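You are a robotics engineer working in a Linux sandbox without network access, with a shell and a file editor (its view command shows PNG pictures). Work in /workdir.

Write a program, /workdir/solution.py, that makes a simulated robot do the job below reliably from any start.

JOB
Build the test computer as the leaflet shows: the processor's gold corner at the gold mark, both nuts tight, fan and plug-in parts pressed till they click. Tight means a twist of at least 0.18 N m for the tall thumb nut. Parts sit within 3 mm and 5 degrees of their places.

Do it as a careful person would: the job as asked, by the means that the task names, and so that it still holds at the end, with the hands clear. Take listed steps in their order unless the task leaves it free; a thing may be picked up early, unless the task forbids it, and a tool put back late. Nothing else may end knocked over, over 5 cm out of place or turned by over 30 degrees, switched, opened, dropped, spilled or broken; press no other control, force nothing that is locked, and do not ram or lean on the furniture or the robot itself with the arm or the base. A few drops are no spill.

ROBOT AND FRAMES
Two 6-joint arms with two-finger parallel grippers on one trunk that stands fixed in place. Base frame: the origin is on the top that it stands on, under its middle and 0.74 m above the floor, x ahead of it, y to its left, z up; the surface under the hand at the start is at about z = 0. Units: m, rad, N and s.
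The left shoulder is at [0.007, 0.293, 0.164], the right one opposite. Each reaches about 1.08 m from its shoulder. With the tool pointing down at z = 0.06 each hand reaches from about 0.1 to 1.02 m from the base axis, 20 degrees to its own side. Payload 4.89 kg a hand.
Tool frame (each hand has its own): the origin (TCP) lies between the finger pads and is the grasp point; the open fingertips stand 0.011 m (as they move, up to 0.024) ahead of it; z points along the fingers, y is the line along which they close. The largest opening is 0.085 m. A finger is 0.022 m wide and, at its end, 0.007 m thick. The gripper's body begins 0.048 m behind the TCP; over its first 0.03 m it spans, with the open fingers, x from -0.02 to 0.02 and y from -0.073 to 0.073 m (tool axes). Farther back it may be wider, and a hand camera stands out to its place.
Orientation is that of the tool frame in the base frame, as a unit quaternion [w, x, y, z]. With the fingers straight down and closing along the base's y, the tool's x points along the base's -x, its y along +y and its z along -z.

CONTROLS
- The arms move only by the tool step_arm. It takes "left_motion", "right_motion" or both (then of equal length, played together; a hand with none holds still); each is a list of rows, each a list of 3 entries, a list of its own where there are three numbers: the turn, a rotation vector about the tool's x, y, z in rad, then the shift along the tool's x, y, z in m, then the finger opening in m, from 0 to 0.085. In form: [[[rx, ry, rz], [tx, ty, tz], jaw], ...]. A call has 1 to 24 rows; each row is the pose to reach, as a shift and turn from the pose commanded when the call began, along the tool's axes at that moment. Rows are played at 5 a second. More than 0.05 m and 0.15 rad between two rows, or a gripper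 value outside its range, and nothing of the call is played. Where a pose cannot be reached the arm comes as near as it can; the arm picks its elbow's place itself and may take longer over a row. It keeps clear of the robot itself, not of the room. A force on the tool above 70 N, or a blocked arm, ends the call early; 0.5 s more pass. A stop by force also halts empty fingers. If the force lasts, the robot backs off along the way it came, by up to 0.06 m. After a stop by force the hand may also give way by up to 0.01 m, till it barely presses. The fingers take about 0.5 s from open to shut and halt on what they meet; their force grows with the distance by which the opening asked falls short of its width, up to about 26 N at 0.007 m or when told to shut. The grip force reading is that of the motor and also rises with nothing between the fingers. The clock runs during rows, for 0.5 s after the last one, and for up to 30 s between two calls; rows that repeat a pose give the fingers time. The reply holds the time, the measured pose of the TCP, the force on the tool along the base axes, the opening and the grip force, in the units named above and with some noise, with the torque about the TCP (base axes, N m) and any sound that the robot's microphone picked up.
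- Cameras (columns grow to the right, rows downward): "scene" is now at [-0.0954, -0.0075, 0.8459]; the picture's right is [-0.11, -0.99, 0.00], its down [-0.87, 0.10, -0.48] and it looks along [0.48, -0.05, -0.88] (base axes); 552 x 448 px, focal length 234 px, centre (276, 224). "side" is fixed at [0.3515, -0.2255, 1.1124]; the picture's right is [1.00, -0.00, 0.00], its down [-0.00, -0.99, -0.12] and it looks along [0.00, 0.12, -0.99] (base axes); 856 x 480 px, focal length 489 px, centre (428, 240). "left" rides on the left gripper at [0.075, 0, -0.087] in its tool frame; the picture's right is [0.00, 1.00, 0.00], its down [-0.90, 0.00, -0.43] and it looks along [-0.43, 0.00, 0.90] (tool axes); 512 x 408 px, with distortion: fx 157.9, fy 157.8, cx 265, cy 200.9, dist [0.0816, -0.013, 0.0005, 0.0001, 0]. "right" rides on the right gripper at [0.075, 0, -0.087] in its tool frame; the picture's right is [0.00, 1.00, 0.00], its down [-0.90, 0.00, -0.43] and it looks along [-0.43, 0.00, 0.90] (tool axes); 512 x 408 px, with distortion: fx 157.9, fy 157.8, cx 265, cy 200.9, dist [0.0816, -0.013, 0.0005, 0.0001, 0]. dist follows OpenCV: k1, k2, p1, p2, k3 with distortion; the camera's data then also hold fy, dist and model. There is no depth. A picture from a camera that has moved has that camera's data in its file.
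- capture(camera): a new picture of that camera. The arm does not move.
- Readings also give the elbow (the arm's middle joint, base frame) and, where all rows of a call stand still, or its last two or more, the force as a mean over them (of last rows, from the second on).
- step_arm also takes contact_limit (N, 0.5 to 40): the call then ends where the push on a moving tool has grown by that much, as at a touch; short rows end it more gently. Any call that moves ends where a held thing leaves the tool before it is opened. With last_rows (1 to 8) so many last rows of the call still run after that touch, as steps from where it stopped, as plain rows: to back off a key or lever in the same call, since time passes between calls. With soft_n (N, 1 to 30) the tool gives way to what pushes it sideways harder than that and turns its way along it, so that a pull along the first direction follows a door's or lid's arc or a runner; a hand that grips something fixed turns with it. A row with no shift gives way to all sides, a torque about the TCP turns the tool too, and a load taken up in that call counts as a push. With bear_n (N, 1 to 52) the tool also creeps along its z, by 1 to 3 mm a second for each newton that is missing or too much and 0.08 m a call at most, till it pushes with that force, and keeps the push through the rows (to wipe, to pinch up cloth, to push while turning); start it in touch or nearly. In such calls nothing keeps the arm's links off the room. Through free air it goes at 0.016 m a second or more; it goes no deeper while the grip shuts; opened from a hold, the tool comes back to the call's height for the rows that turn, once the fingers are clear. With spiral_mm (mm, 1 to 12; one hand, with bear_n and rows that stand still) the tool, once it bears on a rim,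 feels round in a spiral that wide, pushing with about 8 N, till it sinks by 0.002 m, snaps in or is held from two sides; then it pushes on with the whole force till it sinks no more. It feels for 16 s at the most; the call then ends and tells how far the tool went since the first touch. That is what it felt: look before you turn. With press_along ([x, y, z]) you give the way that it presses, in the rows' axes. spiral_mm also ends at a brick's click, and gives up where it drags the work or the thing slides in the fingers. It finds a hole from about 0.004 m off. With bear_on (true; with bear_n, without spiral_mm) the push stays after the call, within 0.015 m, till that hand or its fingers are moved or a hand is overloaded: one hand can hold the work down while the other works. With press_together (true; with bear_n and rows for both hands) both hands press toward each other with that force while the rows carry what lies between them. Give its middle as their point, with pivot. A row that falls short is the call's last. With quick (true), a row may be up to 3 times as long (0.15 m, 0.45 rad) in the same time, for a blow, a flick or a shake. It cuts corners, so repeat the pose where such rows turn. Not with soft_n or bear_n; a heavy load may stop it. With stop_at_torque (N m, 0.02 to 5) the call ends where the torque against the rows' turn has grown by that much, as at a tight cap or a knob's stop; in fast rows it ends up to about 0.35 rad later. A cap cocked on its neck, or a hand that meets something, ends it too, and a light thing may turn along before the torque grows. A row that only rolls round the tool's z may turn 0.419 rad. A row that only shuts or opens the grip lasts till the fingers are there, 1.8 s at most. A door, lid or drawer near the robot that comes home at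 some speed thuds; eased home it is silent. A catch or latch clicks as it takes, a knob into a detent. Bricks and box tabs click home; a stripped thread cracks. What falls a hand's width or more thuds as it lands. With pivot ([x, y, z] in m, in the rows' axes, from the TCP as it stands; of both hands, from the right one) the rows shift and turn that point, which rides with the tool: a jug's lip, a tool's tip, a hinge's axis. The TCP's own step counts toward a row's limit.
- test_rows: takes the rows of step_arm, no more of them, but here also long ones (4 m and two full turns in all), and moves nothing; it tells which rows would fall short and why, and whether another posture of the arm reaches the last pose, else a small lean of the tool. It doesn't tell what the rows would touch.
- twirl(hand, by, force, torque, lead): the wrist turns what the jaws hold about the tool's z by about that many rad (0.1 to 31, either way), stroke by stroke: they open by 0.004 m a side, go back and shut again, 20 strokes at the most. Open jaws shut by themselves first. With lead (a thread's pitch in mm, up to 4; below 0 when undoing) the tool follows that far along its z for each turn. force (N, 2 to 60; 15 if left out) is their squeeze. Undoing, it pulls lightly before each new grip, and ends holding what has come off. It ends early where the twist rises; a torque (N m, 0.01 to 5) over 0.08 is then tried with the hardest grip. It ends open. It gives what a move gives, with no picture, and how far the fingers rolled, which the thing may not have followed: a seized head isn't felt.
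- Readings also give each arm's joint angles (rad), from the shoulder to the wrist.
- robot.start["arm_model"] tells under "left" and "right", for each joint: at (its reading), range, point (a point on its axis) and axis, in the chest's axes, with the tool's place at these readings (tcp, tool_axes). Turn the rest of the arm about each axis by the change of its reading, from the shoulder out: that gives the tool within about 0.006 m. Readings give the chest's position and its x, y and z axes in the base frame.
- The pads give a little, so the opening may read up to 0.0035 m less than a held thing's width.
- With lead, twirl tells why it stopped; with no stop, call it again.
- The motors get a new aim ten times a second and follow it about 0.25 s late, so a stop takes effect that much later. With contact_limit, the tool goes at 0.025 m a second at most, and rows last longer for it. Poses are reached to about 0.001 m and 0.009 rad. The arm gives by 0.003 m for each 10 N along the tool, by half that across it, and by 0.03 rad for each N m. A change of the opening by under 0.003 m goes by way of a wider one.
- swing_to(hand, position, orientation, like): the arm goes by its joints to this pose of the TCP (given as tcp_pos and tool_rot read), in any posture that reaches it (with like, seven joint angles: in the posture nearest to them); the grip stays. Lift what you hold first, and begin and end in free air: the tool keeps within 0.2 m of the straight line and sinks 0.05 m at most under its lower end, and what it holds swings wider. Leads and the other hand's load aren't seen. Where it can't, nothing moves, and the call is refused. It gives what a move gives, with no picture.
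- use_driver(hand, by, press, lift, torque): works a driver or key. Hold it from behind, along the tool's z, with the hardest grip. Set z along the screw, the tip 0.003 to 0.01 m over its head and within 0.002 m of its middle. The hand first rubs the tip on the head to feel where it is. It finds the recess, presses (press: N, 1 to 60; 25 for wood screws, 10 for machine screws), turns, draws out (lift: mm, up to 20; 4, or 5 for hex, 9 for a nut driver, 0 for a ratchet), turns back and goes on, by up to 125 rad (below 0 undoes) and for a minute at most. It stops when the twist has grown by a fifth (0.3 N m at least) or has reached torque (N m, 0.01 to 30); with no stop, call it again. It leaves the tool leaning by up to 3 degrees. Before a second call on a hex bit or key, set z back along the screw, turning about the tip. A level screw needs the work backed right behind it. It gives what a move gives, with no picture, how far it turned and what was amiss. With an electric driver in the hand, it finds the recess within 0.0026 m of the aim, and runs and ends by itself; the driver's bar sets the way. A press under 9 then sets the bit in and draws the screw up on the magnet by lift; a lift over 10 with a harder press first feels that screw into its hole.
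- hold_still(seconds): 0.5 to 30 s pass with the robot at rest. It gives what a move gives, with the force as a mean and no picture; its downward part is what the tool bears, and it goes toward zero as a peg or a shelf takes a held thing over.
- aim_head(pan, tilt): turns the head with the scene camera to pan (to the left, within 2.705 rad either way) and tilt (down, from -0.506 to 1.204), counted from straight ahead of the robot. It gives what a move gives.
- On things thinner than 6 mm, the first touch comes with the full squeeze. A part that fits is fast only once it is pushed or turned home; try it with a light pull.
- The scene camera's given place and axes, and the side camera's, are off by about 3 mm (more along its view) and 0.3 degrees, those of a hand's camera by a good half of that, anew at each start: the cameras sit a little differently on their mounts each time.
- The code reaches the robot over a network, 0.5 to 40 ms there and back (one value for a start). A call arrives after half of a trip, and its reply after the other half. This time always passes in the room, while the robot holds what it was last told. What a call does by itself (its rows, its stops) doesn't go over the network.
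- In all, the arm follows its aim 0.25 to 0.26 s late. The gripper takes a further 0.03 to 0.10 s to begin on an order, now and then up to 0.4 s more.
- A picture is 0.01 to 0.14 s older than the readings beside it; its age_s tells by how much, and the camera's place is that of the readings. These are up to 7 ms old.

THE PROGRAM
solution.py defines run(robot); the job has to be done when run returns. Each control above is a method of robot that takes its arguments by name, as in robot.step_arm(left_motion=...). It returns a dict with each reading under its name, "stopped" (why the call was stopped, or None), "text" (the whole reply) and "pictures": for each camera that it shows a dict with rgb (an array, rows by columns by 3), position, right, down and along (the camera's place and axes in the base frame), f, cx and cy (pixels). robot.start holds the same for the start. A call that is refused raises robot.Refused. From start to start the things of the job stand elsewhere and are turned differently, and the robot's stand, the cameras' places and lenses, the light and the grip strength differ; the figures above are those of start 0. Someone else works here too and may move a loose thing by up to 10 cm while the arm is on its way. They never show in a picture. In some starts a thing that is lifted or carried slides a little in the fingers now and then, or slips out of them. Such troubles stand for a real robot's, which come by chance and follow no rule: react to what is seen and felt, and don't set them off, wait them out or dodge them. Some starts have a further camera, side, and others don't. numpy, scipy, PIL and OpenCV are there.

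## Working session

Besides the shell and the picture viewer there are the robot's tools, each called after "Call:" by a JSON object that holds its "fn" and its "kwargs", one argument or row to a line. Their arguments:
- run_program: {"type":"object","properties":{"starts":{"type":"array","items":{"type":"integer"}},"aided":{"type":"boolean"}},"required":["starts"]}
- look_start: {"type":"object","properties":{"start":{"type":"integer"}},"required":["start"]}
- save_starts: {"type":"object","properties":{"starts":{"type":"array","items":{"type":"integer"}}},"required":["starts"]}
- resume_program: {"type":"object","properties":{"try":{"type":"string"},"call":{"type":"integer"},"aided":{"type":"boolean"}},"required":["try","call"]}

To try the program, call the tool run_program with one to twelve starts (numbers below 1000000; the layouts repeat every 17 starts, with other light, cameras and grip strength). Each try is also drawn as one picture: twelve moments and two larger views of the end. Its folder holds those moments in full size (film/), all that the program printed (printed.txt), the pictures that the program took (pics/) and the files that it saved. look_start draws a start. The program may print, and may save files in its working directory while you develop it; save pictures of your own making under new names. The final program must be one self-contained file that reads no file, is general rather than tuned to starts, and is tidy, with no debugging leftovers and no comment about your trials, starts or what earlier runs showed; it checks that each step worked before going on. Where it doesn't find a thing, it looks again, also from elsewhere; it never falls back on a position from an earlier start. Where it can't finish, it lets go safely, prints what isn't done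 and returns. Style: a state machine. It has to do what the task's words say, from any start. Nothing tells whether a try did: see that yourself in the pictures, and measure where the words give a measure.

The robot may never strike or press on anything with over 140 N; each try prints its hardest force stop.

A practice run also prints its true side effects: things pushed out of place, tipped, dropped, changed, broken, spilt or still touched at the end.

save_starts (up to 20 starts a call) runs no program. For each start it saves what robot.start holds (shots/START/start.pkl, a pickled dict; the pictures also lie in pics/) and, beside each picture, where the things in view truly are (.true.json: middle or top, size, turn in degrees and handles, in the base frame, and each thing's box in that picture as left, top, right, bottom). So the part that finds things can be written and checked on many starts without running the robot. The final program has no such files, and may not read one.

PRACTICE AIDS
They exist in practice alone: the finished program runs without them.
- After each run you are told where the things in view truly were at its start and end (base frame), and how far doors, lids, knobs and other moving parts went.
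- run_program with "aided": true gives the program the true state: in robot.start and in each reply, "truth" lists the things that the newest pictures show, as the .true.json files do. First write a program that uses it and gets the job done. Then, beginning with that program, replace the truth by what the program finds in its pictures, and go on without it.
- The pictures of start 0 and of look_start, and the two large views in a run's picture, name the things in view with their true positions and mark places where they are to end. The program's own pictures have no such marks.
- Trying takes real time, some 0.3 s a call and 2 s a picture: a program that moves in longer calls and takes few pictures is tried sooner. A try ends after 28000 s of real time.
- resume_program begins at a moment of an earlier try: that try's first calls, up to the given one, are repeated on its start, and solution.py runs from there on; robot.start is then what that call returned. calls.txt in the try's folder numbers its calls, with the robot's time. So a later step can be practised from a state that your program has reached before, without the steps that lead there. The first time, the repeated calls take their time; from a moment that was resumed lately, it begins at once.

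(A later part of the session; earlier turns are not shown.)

```bash
cd /workdir; cat src/k_job.py
```

```text
# ----------------------------------------------------------------------------
# The job
# ----------------------------------------------------------------------------

NUT_TORQUE = 0.25  # N m
NUT_PITCH = 1.0
PATIENCE = 12      # troubles with one part before the job is given up
SWAYS = (-1, -1, 0.7, 0.7, -1, -1, 0.7, 0.7, -0.3, -0.3)  # to work a part in that rubs in its slot
DITHER = [(0, 0), (0, 0), (0, 1.2), (0, -1.2), (1.2, 0), (-1.2, 0)]  # where to aim, try by try


class Job:
    """The state machine: each state is a method that returns the next state."""

    def __init__(self, robot):
        self.cell = Cell(robot)
        self.rig, self.bench = self.cell.rig, self.cell.bench
        self.part = self.hand = None  # the part whose turn it is, and the hand that deals with it
        self.reviews = 0
        self.begin_afresh()

    def begin_afresh(self):
        self.troubles = self.attempts = self.misses = self.rounds = 0
        self.last_seen, self.guesses, self.views = None, [], []
        self.pick = self.put = self.meeting = None
        self.shunned = []
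        self.watched = False
        self.rig.heard = ""

    def run(self):
        state = self.survey
        while state:
            try:
                state = state()
            except (Trouble, self.rig.robot.Refused) as trouble:
                print(f"{self.part.name if self.part else 'bench'}: {trouble}")
                self.troubles += 1
                if state in (self.give_up, self.finish):
                    break
                state = self.recover if self.troubles <= PATIENCE else self.give_up
        undone = [part.name for part in self.bench.parts if not (part.fitted and self.bench.sits_right(part))]
        print("Not done: " + ", ".join(undone) if undone else "The test computer is built.")

    # Finding

    def survey(self):
        cell = self.cell
        first = cell.find_mainboard()
        close, wide = [], []
        for hand in cell.hands:
            close += cell.look_from(hand, cell.board_poses(hand))
            wide += cell.look_from(hand, cell.overview_poses(hand))
        if len(close) < 4 or cell.calibrate(close, first + wide) < 0.55:
            raise Trouble("the pictures of the mainboard do not agree")
        cell.take_stock(close + wide, thorough=False)
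        return self.next_part

    def next_part(self):
        self.begin_afresh()
        self.part = next((part for part in self.bench.parts if not part.fitted), None)
        if self.part is None:
            return self.review
        return self.find if self.part.pose is None else self.inspect

    def find(self):
        """Look for the part round where it was last, then over the whole bench."""
        part, cell = self.part, self.cell
        if not self.guesses and self.last_seen is not None:
            around_here, self.last_seen = self.last_seen, None
            self.guesses = cell.guesses(part, cell.look_round(around_here), grid_of(around_here, 130, 130), 0.05)[:2]
        if self.guesses:
            part.pose = self.guesses.pop(0)
        else:
            self.rounds += 1
            cell.take_stock(cell.look_over_bench(((110, -50), (-50, 110), (200, -130))[self.rounds % 3]), thorough=True)
        if part.pose is None:
            raise Trouble("it is not to be seen")
        return self.inspect

    def inspect(self):
        part = self.part
        self.views = self.cell.close_views(part)
        if not (self.views and self.cell.recognise(part, self.views)):
            if not part.decoys:
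                self.last_seen = part.middle
            part.decoys.append(part.middle)
            part.pose = None
            raise Trouble("it is not where it seemed to be")
        self.cell.measure_neighbours(part, self.views)
        part.decoys, self.guesses = [], []
        return self.judge

    def judge(self):
        """A part that is in its seat already needs only what is still missing."""
        part, fastening = self.part, self.part.design.fastening
        beside, above = self.bench.astray(part)
        if self.bench.sits_right(part) and (self.listen() or fastening == LAID):
            part.fitted = True
            return self.next_part
        self.attempts += 1
        if self.attempts > PATIENCE:
            return self.give_up
        if fastening == SCREWED and beside < 4 and above < part.design.entered:
            return self.screw
        if fastening == CLICKED and beside < (12 if part.fast else 7) and above < 7 and part.thumbings < 3:
            return self.thumb
        return self.plan

    # Taking

    def plan(self):
        part, hands = self.part, self.cell.hands
        grips = [grip for grip in part.design.grips
                 if all(max(apart(part.pose @ grip.pose, tool)) > 15 for tool in self.shunned)]
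        direct, cost = plan_direct(hands, self.bench, part, part.pose, grips)
        self.pick, self.put, self.meeting = *(direct or (None, None)), None
        if cost > 18:
            picks = reaches(hands, part.design, grips, [part.pose], self.bench.things(part), 150)
            passed, passed_cost = plan_handover(picks, self.bench, part)
            if passed_cost + 3 < cost:
                self.pick, self.put, self.meeting = passed
            elif not direct and picks:
                self.pick = picks[0]
        if self.pick is None:
            self.shunned = []
            raise Trouble("there is no room to take it")
        self.hand = self.pick.hand
        return self.approach

    def approach(self):
        """Come near, and see whether the part is still there."""
        part, hand, cell, crown = self.part, self.hand, self.cell, self.part.design.crown
        cell.park(hand.other)
        self.shunned.append(self.pick.tool)
        cell.go(hand, self.pick.tool @ shift(0, 0, -45), self.pick.opening)
        view = hand.look()
        _, pose = cell.measure(part, part.pose, self.views + [view])
        moved = norm(carry(pose, crown) - carry(part.pose, crown)).max() > 3
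        if moved or likeness(part.design.shape, pose[None], [view], screens=self.bench.things(part))[0] < 0.35:
            self.shunned.pop()
            hand.advance(-30)
            raise Trouble("it is no longer as it was")
        part.pose = pose
        return self.grasp

    def grasp(self):
        part, hand, grip = self.part, self.hand, self.pick.grip
        self.reach_in(hand, part.pose @ grip.pose)
        if grip.bite < 7 and fingers(grip.width).at(raised(hand.aim, -2.5)).gap(self.bench.things(part)) < 0:
            self.feel_ground(hand, grip)
        hand.set_jaw(0)
        if not hand.pinches(grip):
            hand.let_go(self.pick.opening)
            raise Trouble("the fingers did not close on it as they should")
        pose, part.pose = part.pose, None
        hand.take(part, grip, pose)
        if hand.lift(30, contact_limit=25 if part.fast else 15) and hand.holding:
            hand.let_go(self.pick.opening)
            part.pose = pose
            raise Trouble("it does not come free")
        part.fast, part.thumbings = False, 0
        self.check_hold()
        self.shunned.pop()
        if self.put is None:
            return self.set_down
        return self.show if self.meeting is None else self.hand_over

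    def reach_in(self, hand, goal):
        """Slide the open fingers round a part."""
        hand.settle(goal @ shift(0, 0, -26), fingertips(hand.opening), (0.65, 0.65, 1.0))
        if hand.advance(26, 8, wait=1, contact_limit=6) and apart(hand.tool, goal)[0] > 2.5:
            hand.advance(-45)
            raise Trouble("the fingers met something")

    def feel_ground(self, hand, grip):
        """Bring the fingers so low that they will just clear the ground when they shut, and reach farther."""
        planned, growth = hand.aim, (tip_depth(grip.width) - tip_depth(hand.opening)) * -hand.aim[2, 2]
        if hand.lift(-growth - 5, 1, contact_limit=3):
            hand.move(raised(planned, hand.tool[2, 3] - planned[2, 3] + growth + 0.2), wait=1)
        else:
            hand.move(planned, wait=1)

    def check_hold(self):
        if not self.hand.pinches(self.hand.grip):
            raise Trouble("it has slipped in the fingers, or out of them")

    def hand_over(self):
        giver, taker, grip, cell = self.hand, self.hand.other, self.put.grip, self.cell
        cell.go(giver, self.meeting @ inverse(giver.carried))
        self.check_hold()
        opening = min(WIDE, grip.width + 10)
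        cell.go(taker, giver.load @ grip.pose @ shift(0, 0, -60), opening)
        if not cell.measure_load(giver, [giver.look(), taker.look()]):
            raise Trouble("it is not seen in the fingers")
        if hands_clear(self.part.design, giver.present_grip(), grip, opening) < 0.5:
            raise Trouble("it has moved too far in the fingers to be passed on")
        self.reach_in(taker, giver.load @ grip.pose)
        taker.set_jaw(0)
        if not taker.pinches(grip):
            taker.let_go(opening)
            raise Trouble("the other hand did not get hold of it")
        taker.take(self.part, grip, giver.load)
        self.hand = taker
        giver.let_go(giver.opening + 8, 60)
        self.check_hold()
        return self.show

    def show(self):
        """The buzzer rolls when it is taken, so its pins have to be found again."""
        hand, cell = self.hand, self.cell
        if self.part.design is not BUZZER:
            return self.carry_over
        cell.park(hand.other)
        cell.go(hand, shift(380, 30 * hand.sign, 220) @ turn(Z, 75) @ DOWN)
        self.check_hold()
        if not (cell.measure_load(hand, [hand.look()]) and cell.measure_pins(hand)):
            raise Trouble("its pins are not to be seen")
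        return self.carry_over if self.choose_seat(self.bench.seats(self.part)) else self.regrip

    def choose_seat(self, seats):
        """Tells whether the hand can bring the part to one of the seats as it holds it now."""
        hand = self.hand
        ways = reaches([hand], self.part.design, [hand.present_grip()], seats, self.bench.things(), 1)
        if ways:
            self.put = ways[0]
        return bool(ways)

    def regrip(self):
        """The part sits so in the fingers that it can't be fitted: pass it to the other hand, or put it down."""
        hand = self.hand
        passed, _ = plan_handover([Reach(hand, hand.present_grip(), hand.load, hand.opening, 0)], self.bench, self.part)
        if passed is None:
            return self.set_down
        _, self.put, self.meeting = passed
        self.cell.park(hand.other)
        return self.hand_over

    def set_down(self):
        """Put the part on a clear spot, to take it anew."""
        hand = self.hand
        self.cell.park(hand.other)
        spots = list(itertools.islice(clear_spots(hand, self.bench), 16))
        if not spots:
            raise Trouble("there is no clear spot for it")
        handy = (spot for spot in spots if plan_direct(self.cell.hands, self.bench, self.part, spot, self.part.design.grips)[0])
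        self.cell.go(hand, raised(next(handy, spots[0]) @ inverse(hand.carried), 25))
        hand.lift(-40, 4, contact_limit=3)
        self.part.pose = hand.load
        hand.let_go(hand.opening + 10)
        return self.inspect

    # Fitting

    def seat(self):
        return self.bench.seat_near(self.part, self.put.pose)

    def height(self):
        """How far the held part is above its seat."""
        return self.hand.load[2, 3] - self.seat()[2, 3]

    def carry_over(self):
        hand, lead = self.hand, self.part.design.lead
        self.cell.park(hand.other)
        self.cell.go(hand, raised(self.seat() @ inverse(hand.carried), lead + 14))
        self.check_hold()
        self.watched = self.cell.watch(hand.other, [raised(hand.tool, -lead - 14), raised(hand.tool, 30)])
        return self.aim

    def look_with_both(self):
        return [self.hand.look()] + ([self.hand.other.look()] if self.watched else [])

    def aim(self):
        hand, cell = self.hand, self.cell
        self.check_hold()
        views = self.look_with_both()
        if not cell.measure_load(hand, views):
            raise Trouble("it is not seen in the fingers")
        cell.measure_board(views)
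        if self.choose_seat([self.seat()]):
            return self.insert
        return self.carry_over if self.choose_seat(self.bench.seats(self.part)) else self.regrip

    def insert(self):
        """Lower the part till it bears, and feel for the way in if it has met the rim."""
        hand, design = self.hand, self.part.design
        goal = self.seat() @ shift(*DITHER[self.misses % len(DITHER)], 0) @ inverse(hand.carried)
        foot, start = carry(hand.carried, design.foot), design.lead + 2
        for _ in range(3):
            hand.settle(raised(goal, start), foot, (0.45, 0.45, 1.5))
            hand.lift(-start - 4, 2, contact_limit=4)
            self.check_hold()
            if hand.offset(goal, foot)[:2].max() < 1 or self.height() < 3 and design.fastening != CLICKED:
                break
            start = min(start, self.height() + 3.5)
        hand.bear(5)
        if self.height() > design.entered:
            hand.bear(10, spiral_mm=3)
        if self.height() > design.entered:
            return self.withdraw
        return self.push_home if design.fastening == CLICKED else self.release

    def listen(self):
        """Tells whether the part is fast: a click says that it has gone home, a pop that it has come loose."""
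        sounds, self.rig.heard = self.rig.heard, ""
        if "snap" in sounds or "pop" in sounds:
            self.part.fast = sounds.rfind("snap") > sounds.rfind("pop")
        return self.part.fast

    def press(self, forces, sways=(0,) * 5):
        """Press ever harder till the part clicks. Tells whether it has."""
        for force in forces:
            if not self.listen():
                self.hand.bear(force, sways)
        return self.listen()

    def push_home(self):
        """Press the part in. If it slides in the fingers instead but is well in its socket, the thumb will do the rest."""
        hand, design = self.hand, self.part.design
        if self.press((10, 16, 21), SWAYS if design.thin.any() else (0,) * 5):
            return self.release
        hand.ease()
        seen = self.cell.measure_load(hand, self.look_with_both())
        way = carry(hand.load, design.foot) - carry(self.seat(), design.foot)
        return self.release if seen and abs(way[:, :2]).max() < 2 and way[:, 2].mean() < 3.2 else self.withdraw

    def withdraw(self):
        self.misses += 1
        self.hand.ease()
        self.hand.lift(self.part.design.lead + 14 - self.height())
        if self.misses % len(DITHER) == 0:
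            raise Trouble("it does not go in")
        return self.show if self.part.design is BUZZER and self.misses % 2 == 0 else self.aim

    def release(self):
        hand, part, seat = self.hand, self.part, self.seat()
        spare = self.put.opening - hand.grip.width
        hand.ease()
        if part.design.thin.any():
            hand.draw(seat @ inverse(hand.carried), seat[:3, :3] @ part.design.thin)
            if spare < 7:  # fingers that spring open would knock its neighbour askew
                hand.set_jaw(hand.opening - 2.2)
                spare = 1.5
        part.pose = raised(seat, self.height() if part.design.fastening == SCREWED else 0)
        hand.let_go(hand.opening + spare)
        return self.screw if part.design.fastening == SCREWED else self.check

    def come_above(self, grips, pose):
        """Bring a hand above one of the grips on the part. Returns that Reach."""
        ways = reaches(self.cell.hands, self.part.design, grips, [pose], self.bench.things(self.part), 1)
        if not ways:
            raise Trouble("there is no room above it")
        way = min(ways, key=lambda way: way.cost + 2 * (way.hand is not self.hand))
        self.hand, self.watched = way.hand, False
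        self.cell.park(way.hand.other)
        self.cell.go(way.hand, raised(way.tool, 30), way.grip.width and way.grip.width + 9)
        return way

    def screw(self):
        """Run the nut down with long strokes of the wrist, then tighten it."""
        part = self.part
        seat = self.bench.seats(part)[0]
        height = part.pose[2, 3] - seat[2, 3]
        way = self.come_above(part.design.from_above(NUT_HEAD, 8), raised(seat, height))
        hand, sense = way.hand, way.hand.arm.axes[5] @ way.hand.arm.tool[:3, 2]
        self.reach_in(hand, way.tool)
        for _ in range(int(height / NUT_PITCH)):
            hand.roll(-2.9 - sense * hand.joints[5])
            hand.set_jaw(0)
            stopped = not hand.pinches(way.grip) or hand.roll(5.8, stop_at_torque=0.12)
            hand.set_jaw(NUT_HEAD + 9)
            if stopped:
                break
            hand.lift(-NUT_PITCH * 5.8 / (2 * np.pi))
        for _ in range(3):
            reply = self.rig.call("twirl", hand=hand.side, by=12, force=15, torque=NUT_TORQUE, lead=NUT_PITCH)
            hand.aim = hand.tool
            if reply["stopped"]:
                break
        part.pose, part.fast = seat, "torque asked for" in str(reply["stopped"])
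        hand.let_go(NUT_HEAD + 9)
        return self.check

    def thumb(self):
        """With the tips of the shut fingers on the highest end of the part, draw it upright and press it home."""
        part, design = self.part, self.part.design
        part.thumbings += 1
        seat = self.bench.seat_near(part, part.pose)
        ways = carry(part.pose, design.crown) - carry(seat, design.crown)
        high = ways[:, 2] > ways[:, 2].max() - 1
        way, end = ways[high].mean(0), design.crown[high].mean(0) - design.top
        above = self.come_above(design.from_above(0, -1), shift(*way) @ seat @ shift(*end))
        hand = above.hand
        hand.settle(raised(above.tool, 5), fingertips(0), (1, 1, 2))
        hand.lift(-14, 2, contact_limit=3)
        upright, thin = shift(*-way) @ hand.tool, seat[:3, :3] @ design.thin
        hand.bear(5)
        hand.draw(upright, thin)
        hand.bear(20)
        self.press((28, 36))
        hand.bear(5)
        hand.draw(upright, thin)
        hand.lift(55)
        hand.set_jaw(WIDE)
        part.pose = seat
        return self.check

    def check(self):
        """See whether the part sits at its place; in doubt, take a closer look."""
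        part = self.part
        views = self.look_with_both()
        self.cell.measure_board(views)
        merit, pose = self.cell.measure_near(part, self.bench.seat_near(part, part.pose), views)
        expected, part.pose = part.pose, pose
        if merit < 0.35 or not self.bench.sits_right(part) or not self.listen() and part.design.fastening != LAID:
            part.pose = expected
            return self.inspect
        part.fitted = True
        part.pose = self.bench.seat_near(part, pose)
        return self.next_part

    def review(self):
        """See that the plug-in parts have not been pushed askew since they were fitted."""
        self.reviews += 1
        views = []
        for part in self.bench.parts:
            if part.design.fastening == CLICKED and part.design is not FAN and self.reviews <= 3:
                if not (views and all(view.sees_well(part.middle + part.design.size * Z / 2) for view in views)):
                    views = self.cell.close_views(part)
                    self.cell.measure_board(views)
                merit, pose = self.cell.measure_near(part, part.pose, views) if views else (0, None)
                if merit > 0.5:
                    part.pose = pose
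                    part.fitted = self.bench.sits_right(part)
        return self.finish if all(part.fitted for part in self.bench.parts) else self.next_part

    # Ending, well or badly

    def recover(self):
        """Get back to a known state after a step that has not worked."""
        part = self.part
        if part is None:
            return self.survey if not self.reviews else self.review
        for hand in self.cell.hands:
            if hand.part:
                hand.set_jaw(0)
                if hand.holding:
                    self.hand = hand
                    if not hand.pinches(hand.grip):
                        return self.set_down
                    return self.show if self.troubles % 2 and self.choose_seat(self.bench.seats(part)) else self.regrip
                self.last_seen, hand.part = hand.load[:3, 3], None
                hand.lift(max(0, 120 - hand.aim[2, 3]))
        return self.find if part.pose is None else self.inspect

    def give_up(self):
        for self.hand in self.cell.hands:
            if self.hand.holding:
                try:
                    self.set_down()
                except Trouble:
                    self.hand.lift(-self.hand.aim[2, 3], contact_limit=3)
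                    self.hand.let_go(self.hand.opening + 10)
        return self.finish

    def finish(self):
        for hand in sorted(self.cell.hands, key=lambda hand: hand is self.hand):
            self.cell.park(hand)
        return None


def run(robot):
    Job(robot).run()
```

```bash
cd /workdir; cat src/g_hand.py src/i_cell.py
```

```text
# ----------------------------------------------------------------------------
# The robot
# ----------------------------------------------------------------------------

STIFFNESS = 3.6  # N for each mm that the arm gives
UNSTICKING = np.array([0.25, 0.25, 0.25, 0.6, 0.6, 0.6])  # degrees by which each joint surely moves
SIGNS = np.array(list(itertools.product((-1, 1), repeat=6)))


class Arm:
    """The kinematics of one arm."""

    def __init__(self, model, chest):
        self.moving = [k for k, axis in enumerate(model["axis"]) if any(axis)]
        self.rest = np.array(model["at"])[self.moving]
        self.limits = np.array(model["range"])[self.moving]
        self.points = carry(chest, 1000 * np.array(model["point"])[self.moving])
        self.axes = unit(np.array(model["axis"])[self.moving] @ chest[:3, :3].T)
        tool_axes = Rotation.from_matrix(np.array(model["tool_axes"]).T).as_matrix()
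        self.tool = chest @ frame(tool_axes, 1000 * np.array(model["tcp"]))

        foot, shoulder, elbow, wrist, middle, flange = self.points
        across, along = unit(shoulder - foot), self.tool[:3, 2]
        hinge = flange - 100 * along
        # Foot, shoulder, upper arm, elbow, forearm, its end and three wrist housings, each with the last joint that moves it.
        links = [(0, foot - 164 * Z, foot + 70 * Z, 62, across), (0, foot, shoulder + 65 * across, 58, Z),
                 (1, shoulder, elbow + 131 * across, 48, across), (2, elbow - 35 * across, elbow + 195 * across, 55, elbow - wrist),
                 (2, elbow, wrist, 44, across), (2, wrist - 62 * across, wrist + 50 * across, 62, elbow - wrist),
                 (3, wrist, middle, 42, self.axes[4]),
                 (3, middle + 0.55 * (middle - hinge), hinge, 40, across), (4, hinge - 55 * along, flange, 40, self.axes[4])]
        self.link_joints = [link[0] for link in links]
        self.link_boxes = total(beam(start, end, half, half, y_hint=hint) for _, start, end, half, hint in links)

    def motions(self, joints):
        """How the part of the arm beyond each joint has moved from the rest pose."""
        poses = [SAME]
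        for angle, point, axis in zip(joints - self.rest, self.points, self.axes):
            rot = cv2.Rodrigues(angle * axis)[0]
            poses.append(poses[-1] @ frame(rot, point - rot @ point))
        return np.array(poses[1:])

    def forward(self, joints):
        return self.motions(joints)[-1] @ self.tool

    def links(self, joints):
        return self.link_boxes.at(self.motions(joints)[self.link_joints])

    def allows(self, joints):
        inside = (joints > self.limits[:, 0] + 0.08).all() and (joints < self.limits[:, 1] - 0.08).all()
        return inside and 0.4 < joints[2] < 2.69 and 0.4 < joints[4] < np.pi - 0.4

    def solve(self, goal, joints=None):
        """The joints for a pose, near the given ones or in the elbow-up posture; None if it is out of easy reach."""
        afresh = joints is None
        if afresh:
            x, y, _ = goal[:3, 3] - 240 * goal[:3, 2] - self.points[0]
            if np.hypot(x, y) < 150:
                return None
            joints = np.array([self.axes[0, 2] * np.arctan2(y, x) - np.arcsin(134 / np.hypot(x, y)), 0.2, 1.9, 2.1, 1.57, 0])
            joints[5] = (self.axes[5] @ self.tool[:3, 2]) * np.radians(untwist(inverse(self.forward(joints)) @ goal)[5])
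        for _ in range(30):
            motions = self.motions(joints)
            tool = motions[-1] @ self.tool
            error = np.r_[(goal[:3, 3] - tool[:3, 3]) / 300, cv2.Rodrigues(goal[:3, :3] @ tool[:3, :3].T)[0].ravel()]
            if norm(error) < 1e-3:
                if afresh:
                    joints[5] = (joints[5] + np.pi) % (2 * np.pi) - np.pi
                return joints if self.allows(joints) else None
            axes = np.einsum("nij,nj->ni", motions[:, :3, :3], self.axes)
            points = np.einsum("nij,nj->ni", motions[:, :3, :3], self.points) + motions[:, :3, 3]
            slopes = np.c_[np.cross(axes, tool[:3, 3] - points) / 300, axes].T
            step = np.linalg.solve(slopes.T @ slopes + 1e-4 * np.eye(len(joints)), slopes.T @ error)
            joints = joints + step * min(1, 0.5 / abs(step).max())
        return None

    def swing(self, start, end, step=46.0):
        """Rows, as joints, that turn all joints evenly from start to end."""
        probes = [self.forward(start + (end - start) * share) for share in np.linspace(0, 1, 7)]
        distance, angle = np.max([apart(one, two) for one, two in zip(probes, probes[1:])], 0)
        count = int(np.ceil(6 * max(distance / step, angle / 8.2, 0.1)))
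        return [start + (end - start) * k / count for k in range(1, count + 1)]

    def line(self, start, goal):
        """The joints along a straight line from a posture to a pose, or None."""
        path, tool = [start], self.forward(start)
        for pose in straight(tool, goal, 35) if apart(tool, goal)[0] > 8 else []:
            path.append(self.solve(pose, path[-1]))
            if path[-1] is None:
                return None
        return path


class Hand:
    """One arm with its gripper and camera."""

    def __init__(self, rig, side, start):
        self.rig, self.side = rig, side
        self.sign = 1 if side == "left" else -1
        chest = frame(np.array(start["chest axes"]).T, 1000 * np.array(start["chest position"]))
        self.arm = Arm(start["arm_model"][side], chest)
        self.read(start)
        self.aim, self.jaw = self.tool, min(self.opening, WIDE)
        self.mount = MOUNT
        self.white = None     # how the kitting board's grey looks to its camera
        self.camera_biases = []
        self.part = None      # what it holds,
        self.carried = None   # that part's pose in the tool's frame,
        self.grip = None      # and the grip that it took
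        self.home = shift(300, 360 * self.sign, 280) @ DOWN
        self.home_joints = self.arm.solve(self.home)
        self.home_body = self.arm.links(self.home_joints) + hand_boxes(WIDE).at(self.home)

    def read(self, reply):
        w, x, y, z = reply[self.side + "_tool_rot"]
        self.tool = frame(Rotation.from_quat([x, y, z, w]).as_matrix(), 1000 * np.array(reply[self.side + "_tcp_pos"]))
        self.opening = 1000 * reply[self.side + "_opening"]
        self.force = np.array(reply.get(self.side + "_mean force", reply[self.side + "_force"]))
        self.torque = np.array(reply[self.side + "_torque"])
        self.joints = np.array(reply[self.side + "_joint angles"])[self.arm.moving]

    @property
    def other(self):
        return self.rig.right if self is self.rig.left else self.rig.left

    @property
    def holding(self):
        return self.part is not None and self.opening > 0.7

    def pinches(self, grip):
        """Whether the opening is what this grip should give."""
        return self.opening > 0.7 and abs(self.opening - grip.width) < 3.6

    @property
    def load(self):
        """The pose of the part that it holds."""
        return self.tool @ self.carried

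    def gripper(self, opening=None):
        """The gripper and its load, in the tool's frame."""
        boxes = hand_boxes(round(min(WIDE, self.opening if opening is None else opening), 1))
        return boxes + self.part.design.shape.boxes.at(self.carried) if self.part else boxes

    def body(self):
        return self.arm.links(self.joints) + self.gripper().at(self.tool)

    def rows(self, poses):
        steps = [untwist(inverse(self.aim) @ pose) for pose in poses]
        return [[np.radians(step[3:]).tolist(), (step[:3] / 1000).tolist(), self.jaw / 1000] for step in steps]

    def play(self, poses, **options):
        """Pass through the poses, one a row. Returns why the arm stopped, or None."""
        for first in range(0, len(poses), 24):
            some = poses[first:first + 24]
            reply = self.rig.call("step_arm", **{self.side + "_motion": self.rows(some)}, **options)
            stopped = reply["stopped"] or ("out of reach" if "out of reach" in reply["text"] else None)
            if stopped:
                self.aim = nearest_between(self.aim, some[-1], self.tool) if "row's line" in stopped else self.tool
                return stopped
            distance, angle = apart(self.tool, some[-1])
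            self.aim = self.tool if norm(self.force) < 3 and (distance > 3 or angle > 1.5) else some[-1]
        return None

    def move(self, goal, step=45.0, wait=0, **options):
        """Go straight to a pose."""
        return self.play(straight(self.aim, goal, step) + [goal] * wait, **options)

    def offset(self, goal, points):
        """How far the tool's points are, along each axis, from where a pose has them."""
        return abs(carry(self.tool, points) - carry(goal, points)).max(0)

    def settle(self, goal, points, tolerance):
        """Bring the tool's points to where a pose has them.

        The joints stick and can't make very small steps, so each try begins with a step aside.
        """
        self.move(goal, 8, wait=1)
        errors, here = [], self.arm.forward(self.joints)
        steps = [difference(self.arm.forward(self.joints + np.radians(signs * UNSTICKING)), here) for signs in SIGNS]
        steps = sorted((step for step in steps if 0 < step[2] < 6), key=lambda step: norm(step[:2]))[:6]
        for attempt, step in enumerate(2 * steps):
            if (self.offset(goal, points) < np.multiply(tolerance, 1 + attempt / 10)).all():
                break
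            errors.append(difference(self.aim, self.tool))
            aim = nudged(goal, np.sum(errors, 0) / (len(errors) + 2))
            self.play([nudged(aim, step)] * 2 + [aim] * 2)

    def lift(self, height, step=10.0, **options):
        return self.move(raised(self.aim, height), step, **options)

    def advance(self, distance, step=10.0, **options):
        return self.move(self.aim @ shift(0, 0, distance), step, **options)

    def roll(self, angle, **options):
        """Turn about the tool's z by so many radians."""
        count = int(np.ceil(abs(angle) / 0.41))
        return self.play([self.aim @ turn(Z, np.degrees(angle * k / count)) for k in range(1, count + 1)], **options)

    def bear(self, force, sways=(0, 0, 0), **options):
        """Press straight down with a force, which stays after the call; sway sideways by so much, row by row."""
        along = unit(np.cross(self.aim[:3, 1], Z))
        rows = self.rows([shift(*sway * along) @ self.aim for sway in sways])
        reply = self.rig.call("step_arm", **{self.side + "_motion": rows}, bear_n=force, press_along=(-self.aim[2, :3]).tolist(), **options)
        if reply["stopped"]:
            self.aim = self.tool
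        else:
            line = self.tool if options else self.aim
            self.aim = raised(line, self.tool[2, 3] - line[2, 3] - reply[self.side + "_force"][2] / STIFFNESS)

    def draw(self, goal, way):
        """Creep along a direction till the tool is level with a pose, however much the arm gives."""
        for _ in range(4):
            rest = (goal - self.tool)[:3, 3] @ way
            if abs(rest) < 0.4 or self.move(shift(*rest * way) @ self.aim, 1.5, wait=1, contact_limit=5):
                break

    def ease(self):
        """Take the push off."""
        if self.tool[2, 3] - self.aim[2, 3] > 0.7:
            self.lift(self.tool[2, 3] - self.aim[2, 3] - 0.4, 3)

    def set_jaw(self, opening):
        self.jaw = float(np.clip(opening, 0, WIDE))
        self.play([self.aim] * 2)

    def take(self, part, grip, pose):
        """Note that the fingers have shut on a part at a pose; they draw it to their middle."""
        slip = untwist(inverse(self.tool) @ pose @ grip.pose) * (1, 0, 1, 0, 1, 0)
        self.part, self.grip, self.carried = part, grip, twist(slip) @ inverse(grip.pose)

    def present_grip(self):
        return Grip(inverse(self.carried), self.grip.width, self.grip.core, self.grip.bite, taken=True)

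    def let_go(self, opening, distance=45):
        self.set_jaw(opening)
        self.part = None
        self.advance(-distance)

    def look(self):
        picture = self.rig.robot.capture(camera=self.side)["pictures"][self.side]
        # The picture's own pose is the steadier reading, but has a constant offset from the tool's.
        stated = picture_pose(picture) @ inverse(MOUNT)
        self.camera_biases.append(difference(self.tool, stated))
        tool = nudged(stated, np.median(self.camera_biases, 0))
        return View(picture, self, tool, self.other.arm.links(self.other.joints) + self.arm.links(self.joints)[:4])


def picture_pose(picture):
    axes = np.column_stack([picture["right"], picture["down"], picture["along"]])
    return frame(Rotation.from_matrix(axes).as_matrix(), 1000 * np.asarray(picture["position"]))


def straight(start, goal, step=45.0):
    """Rows along the straight line from start to goal."""
    six = difference(goal, start)
    count = int(max(1, np.ceil(norm(six[:3]) / step - 1e-6), np.ceil(norm(six[3:]) / 8.2)))
    return [nudged(start, six * k / count) for k in range(1, count + 1)]


def nearest_between(start, end, pose):
    six = difference(end, start)
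    return nudged(start, six * np.clip(difference(pose, start)[:3] @ six[:3] / (six[:3] @ six[:3] + 1e-6), 0, 1))


class Rig:
    """The robot with its two hands."""

    def __init__(self, robot):
        self.robot = robot
        self.left, self.right = self.hands = [Hand(self, side, robot.start) for side in ("left", "right")]
        self.heard = ""

    def call(self, control, **arguments):
        reply = getattr(self.robot, control)(**arguments)
        for hand in self.hands:
            hand.read(reply)
        self.heard += str(reply.get("heard") or "")
        return reply


# ----------------------------------------------------------------------------
# Moving and looking
# ----------------------------------------------------------------------------

FLAT = np.array([1, 1, 0.01, 0.01, 0.01, 0.3])


class Cell:
    """The robot at its bench: it goes about safely and keeps its knowledge of the bench up to date."""

    def __init__(self, robot):
        self.rig, self.bench = Rig(robot), Bench()
        self.hands = self.rig.hands

    def follow(self, hand, rows, opening=None):
        if opening is not None:
            hand.jaw = opening
        if hand.play(rows) or max(apart(hand.tool, rows[-1])) > 12 or hand.aim is not rows[-1] and hand.move(rows[-1]):
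            raise Trouble(f"the {hand.side} hand was stopped on its way")

    def go(self, hand, goal, opening=None):
        rows = route(hand, goal, self.bench.things(), opening)
        if rows is None:
            raise Trouble(f"no free way for the {hand.side} hand")
        self.follow(hand, rows, opening)

    def park(self, hand):
        if max(apart(hand.aim, hand.home)) > 5:
            self.go(hand, hand.home)

    def look_from(self, hand, poses):
        self.park(hand.other)
        views = []
        for pose in poses:
            rows = route(hand, pose, self.bench.things(), WIDE)
            if rows:
                self.follow(hand, rows, WIDE)
                views.append(hand.look())
        return views

    def free(self, hand, pose):
        joints = hand.arm.solve(pose)
        return joints is not None and clearance(hand, joints, hand.gripper(WIDE), self.bench.things() + hand.other.home_body) > 15

    def nearer_hands(self, point):
        return sorted(self.hands, key=lambda hand: -hand.sign * point[1])

    # The bench as a whole

    def find_mainboard(self):
        """Find the mainboard and the leaflet from high up. Returns the views."""
        poses = [shift(x, y, 0) @ turn(Z, yaw) for x in range(150, 500, 8) for y in range(-240, 241, 8) for yaw in range(-24, 25, 6)]
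        for x, y, z in ((300, 190, 300), (380, 190, 340), (300, 300, 380)):
            for hand in sorted(self.hands, key=lambda hand: -abs(hand.aim[1, 3])):
                above = raised(hand.aim, max(0, z - hand.aim[2, 3]))
                self.follow(hand, straight(hand.aim, above) + straight(above, shift(x, y * hand.sign, z) @ DOWN))
            views = [hand.look() for hand in self.hands]
            for view in views:
                view.hand.white = view.grey()
            merit, board = best_of(MAINBOARD, poses, views)
            if merit > 0.5:
                self.bench.kit = self.bench.board = fit(MAINBOARD, board, views, 5 * FLAT, (5, 3, 2, 1.5))[0]
                self.find_leaflet(views)
                return views
        raise Trouble("the mainboard is not to be seen")

    def find_leaflet(self, views):
        poses = [self.bench.kit @ shift(x, y, 0) @ turn(Z, yaw) @ LEAN
                 for x in range(170, 350, 6) for y in range(-180, 181, 6) for yaw in range(-12, 13, 3)]
        _, pose = best_of(LEAFLET, poses, views)
        self.bench.leaflet = fit(LEAFLET, pose, views, 5 * FLAT, (5, 3, 2), pivot=pose @ inverse(LEAN))[0] @ inverse(LEAN)

    def overview_poses(self, hand, ahead=(110, -50)):
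        """A zigzag over the hand's half of the bench, from the middle outward."""
        poses = []
        for k, y in enumerate(range(50, 500, 100)):
            options = (overhead(carry(self.bench.kit, (ahead[(k + (hand.sign < 0)) % 2] + extra, y * hand.sign, 170)), yaw * hand.sign)
                       for yaw in (-90, 0) for extra in (0, 40, 80, -40, 120))
            poses += itertools.islice((pose for pose in options if self.free(hand, pose)), 1)
        return poses

    def board_poses(self, hand):
        """Views of the mainboard from three sides."""
        return [overhead(carry(self.bench.board, (x, y * hand.sign, 105)), yaw * hand.sign, 15)
                for x, y, yaw in ((0, -45, 80), (-20, 0, 0), (0, 45, -90))]

    def calibrate(self, close_views, other_views):
        """Find at once where the mainboard lies and how the cameras sit on the hands. Returns how well that agrees."""
        own = [fit(MAINBOARD, self.bench.board, [view], (3, 3, 3, 0.3, 0.3, 0.7), (6, 4, 2, 1.5))[0] for view in close_views]
        board = nudged(self.bench.board, np.mean([difference(pose, self.bench.board) for pose in own], 0) * (1, 1, 0, 0, 0, 1))

        def mount_at(numbers, hand):
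            return hand.mount @ twist(numbers[6:12] if hand.sign > 0 else numbers[12:])

        def local_pose(numbers, view, _):
            return inverse(view.tool @ mount_at(numbers, view.hand)) @ board @ twist(numbers[:6])

        sightings = [(view, MAINBOARD) for view in close_views + other_views]
        slack = np.r_[0.8 * FLAT, [2, 2, 2.5, 0.2, 0.2, 0.2] * 2]
        numbers, agreement = max((adjust(sightings, local_pose, slack, (6, 4, 3, 2, 1.5)) for _ in range(2)), key=lambda pair: pair[1])
        self.bench.kit = self.bench.board = board @ twist(numbers[:6])
        for hand in self.hands:
            hand.mount = mount_at(numbers, hand)
        return agreement

    def guesses(self, part, views, places, wariness):
        """Where the part may lie, the likeliest first."""
        feet = total(rod(hand.arm.points[0] * (1, 1, 0), hand.arm.points[0], 85) for hand in self.hands)
        others = total(other.boxes for other in self.bench.parts if other is not part and other.pose is not None)
        found, taken = [], list(part.decoys)
        for merit, pose in search(part.design, views, self.bench.things(part) + feet, places, wariness):
            middle = carry(pose, part.design.middle)
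            if merit > 0.3 and others.distances(middle[None]).min(initial=9) > 3 and all(norm(middle - one) > 12 for one in taken):
                found.append(pose)
                taken.append(middle)
        return found

    def take_stock(self, views, thorough):
        """Find all parts that are still to be fitted: in their holders, or lying about."""
        bench = self.bench
        waiting = sorted((part for part in bench.parts if not part.fitted), key=lambda part: -part.design.size.prod())
        for part in waiting:
            part.pose = None if part.holder is None else bench.kit @ part.holder
            if thorough and part.pose is not None and likeness(part.design.shape, part.pose[None], views, 1.2)[0] < 0.3:
                part.pose = None
        for part in waiting:
            if part.pose is None:
                places = carry(bench.kit, grid_of((0, 0), 290, 550))
                if not thorough:
                    covered = MAINBOARD.boxes[:1].at(bench.board) + total(one.boxes for one in waiting if one.pose is not None
                                                                           and one.holder is None)
                    places = places[Floor(covered).under(places[:, 0], places[:, 1]) == 0]
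                part.pose = next(iter(self.guesses(part, views, places, 0.05 if thorough else 0.25)), None)

    def look_over_bench(self, ahead):
        return [view for hand in self.hands for view in self.look_from(hand, self.overview_poses(hand, ahead))]

    def look_round(self, point):
        """Views of what lies within a hand's breadth of a point."""
        hand = self.nearer_hands(point)[0]
        poses = []
        for x, y in ((-55, -55), (55, -55), (55, 55), (-55, 55)):
            options = (overhead((point[0] + share * x, point[1] + share * y, height), yaw * hand.sign)
                       for share in (1, 0.3) for height in (130, 180) for yaw in (0, -90, 90, 180))
            poses += itertools.islice((pose for pose in options if self.free(hand, pose)), 1)
        return self.look_from(hand, poses)

    # One part

    def close_views(self, part):
        for hand in self.nearer_hands(part.middle):
            poses = viewpoints(hand, self.bench, part)
            if poses:
                return self.look_from(hand, poses)
        return []

    def measure(self, part, pose, views):
        """The likeness and the exact pose of a part that lies about at the given pose."""
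        design, shape = part.design, part.design.shape
        screens = self.bench.things(part).near(carry(pose, shape.middle), 120)
        spin = 0.01 if design is NUT else 4
        pose, agreement = fit(shape, pose, views, (2, 2, 2, 4, 4, spin), (3, 2, 1.5, 1.2), screens, pose @ shift(*shape.middle))
        level = levelled(design, pose)
        if apart(level, pose)[1] < 13:
            level, level_agreement = fit(shape, level, views, (2, 2, 2, 0.01, 0.01, 2), (2, 1.5, 1.2), screens)
            if level_agreement > agreement - (0.3 if self.bench.stowed(part, level) else 0.04):
                pose = level
        return likeness(shape, pose[None], views, screens=screens)[0], pose

    def measure_near(self, part, pose, views, others=()):
        """Like measure, for a part that may be some millimetres from the pose, or at one of the other poses."""
        shape, floor = part.design.shape, Floor(self.bench.ground())
        climbed = climb(shape, [pose[None]], views, (2, 2, 3, 5, 5, 4))[0][1]
        found = (self.measure(part, rival, views) for rival in (pose, climbed, *others))
        return max(((merit - 0.1 * np.clip(floor.sunk(shape, pose[None])[0] - 2.5, 0, 6), pose) for merit, pose in found),
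                   key=lambda pair: pair[0])

    def recognise(self, part, views):
        """Measure a part in close views of the place where it is thought to be. Tells whether it is there."""
        design = part.design
        others = () if self.bench.stowed(part, part.pose) else self.guesses(part, views, grid_of(part.middle, 20, 20), 0.03)[:2]
        merit, pose = self.measure_near(part, part.pose, views, others)
        if merit < 0.6:
            return False
        guises = [pose] + [pose @ guise for guise in design.guises]
        if design is PROCESSOR:
            scores = [goldness(guise, views) for guise in guises]
        else:
            scores = [legibility(design.shape, guise, views, self.bench.things(part)) - 0.1 * (guise is not pose) for guise in guises]
        best = guises[np.argmax(scores)]
        part.pose = pose if best is pose else self.measure(part, best, views)[1]
        return True

    def measure_neighbours(self, part, views):
        for other in self.bench.parts:
            if other is not part and other.pose is not None and other.holder is None and not other.fitted:
                if norm(other.middle - part.middle) < 70 + max(other.design.size) / 2:
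                    merit, pose = self.measure(other, climb(other.design.shape, [other.pose[None]], views, (3, 3, 3, 6, 6, 6))[0][1], views)
                    if merit > 0.7:
                        other.pose = pose

    def measure_load(self, hand, views):
        """Find how the part sits in the fingers; the first view is the hand's own. Tells whether it is there."""
        design, tool = hand.part.design, views[0].tool
        pivot = tool @ shift(0, 0, tip_depth(hand.opening) - 4)
        known = tool @ hand.carried
        slid = climb(design.shape, [known[None]], views, (4, 0.2, 4, 0.5, 8, 0.5),
                     pivot=carry(inverse(known), pivot[:3, 3]), axes=tool[:3, :3])[0][1]
        screens = self.bench.things().near(pivot[:3, 3], 200)
        rocking = 0.25 if hand.grip.bite > 10 else 0.8
        pose, agreement = max((fit(design.shape, pose, views, (1.5, 0.4, 1.5, rocking, 3, 1), (4, 2, 1.5, 1.2), screens, pivot)
                               for pose in (known, slid)), key=lambda pair: pair[1])
        spin = untwist(inverse(known) @ pose)[5] * design.rolls
        hand.carried = inverse(tool) @ pose @ turn(Z, -spin)
        return agreement > 0.3

    def measure_pins(self, hand):
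        """Turn the buzzer before the other hand's camera, to see where its pins stand. Tells whether they are seen."""
        spins = np.array([turn(Z, angle) for angle in range(0, 180, 2)])
        poses = [hand.aim @ turn(Z, angle) for angle in range(0, 180, 30)]
        if not self.watch(hand.other, poses, (0, 12), (100, 120, 145)):
            return False
        scores = np.zeros(len(spins))
        for pose in poses:
            hand.move(pose, wait=1)
            view = hand.other.look()
            seen = fit(BUZZER.shape, hand.load, [view], (2, 2, 2, 2, 2, 0.01), (4, 2, 1.5), pivot=hand.load @ shift(*BUZZER.middle))[0]
            scores += likeness(PINS, seen @ spins, [view])
        hand.carried = hand.carried @ spins[np.argmax(ndimage.gaussian_filter1d(scores, 3, mode="wrap"))]
        return True

    def measure_board(self, views):
        """The mainboard has a little play on the kitting board."""
        screens = total(part.boxes for part in self.bench.parts if part.pose is not None)
        screens += total(hand.part.design.shape.boxes.at(hand.load) for hand in self.hands if hand.part)
        board, agreement = fit(MAINBOARD, self.bench.board, views, FLAT, (2.5, 1.5, 1.2), screens)
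        if agreement > 0.5:
            self.bench.move_board(board)

    def watch(self, hand, moves, dips=(25, 35, 45), distances=(135, 165, 200)):
        """Bring a hand to where it sees what the other one holds. Tells whether there is such a place."""
        if hand.jaw > 0:
            hand.set_jaw(0)
        for pose in itertools.islice(watchpoints(hand, self.bench, moves, dips, distances), 12):
            rows = route(hand, pose, self.bench.things(), inventive=False)
            if rows:
                self.follow(hand, rows)
                return True
        return False
```

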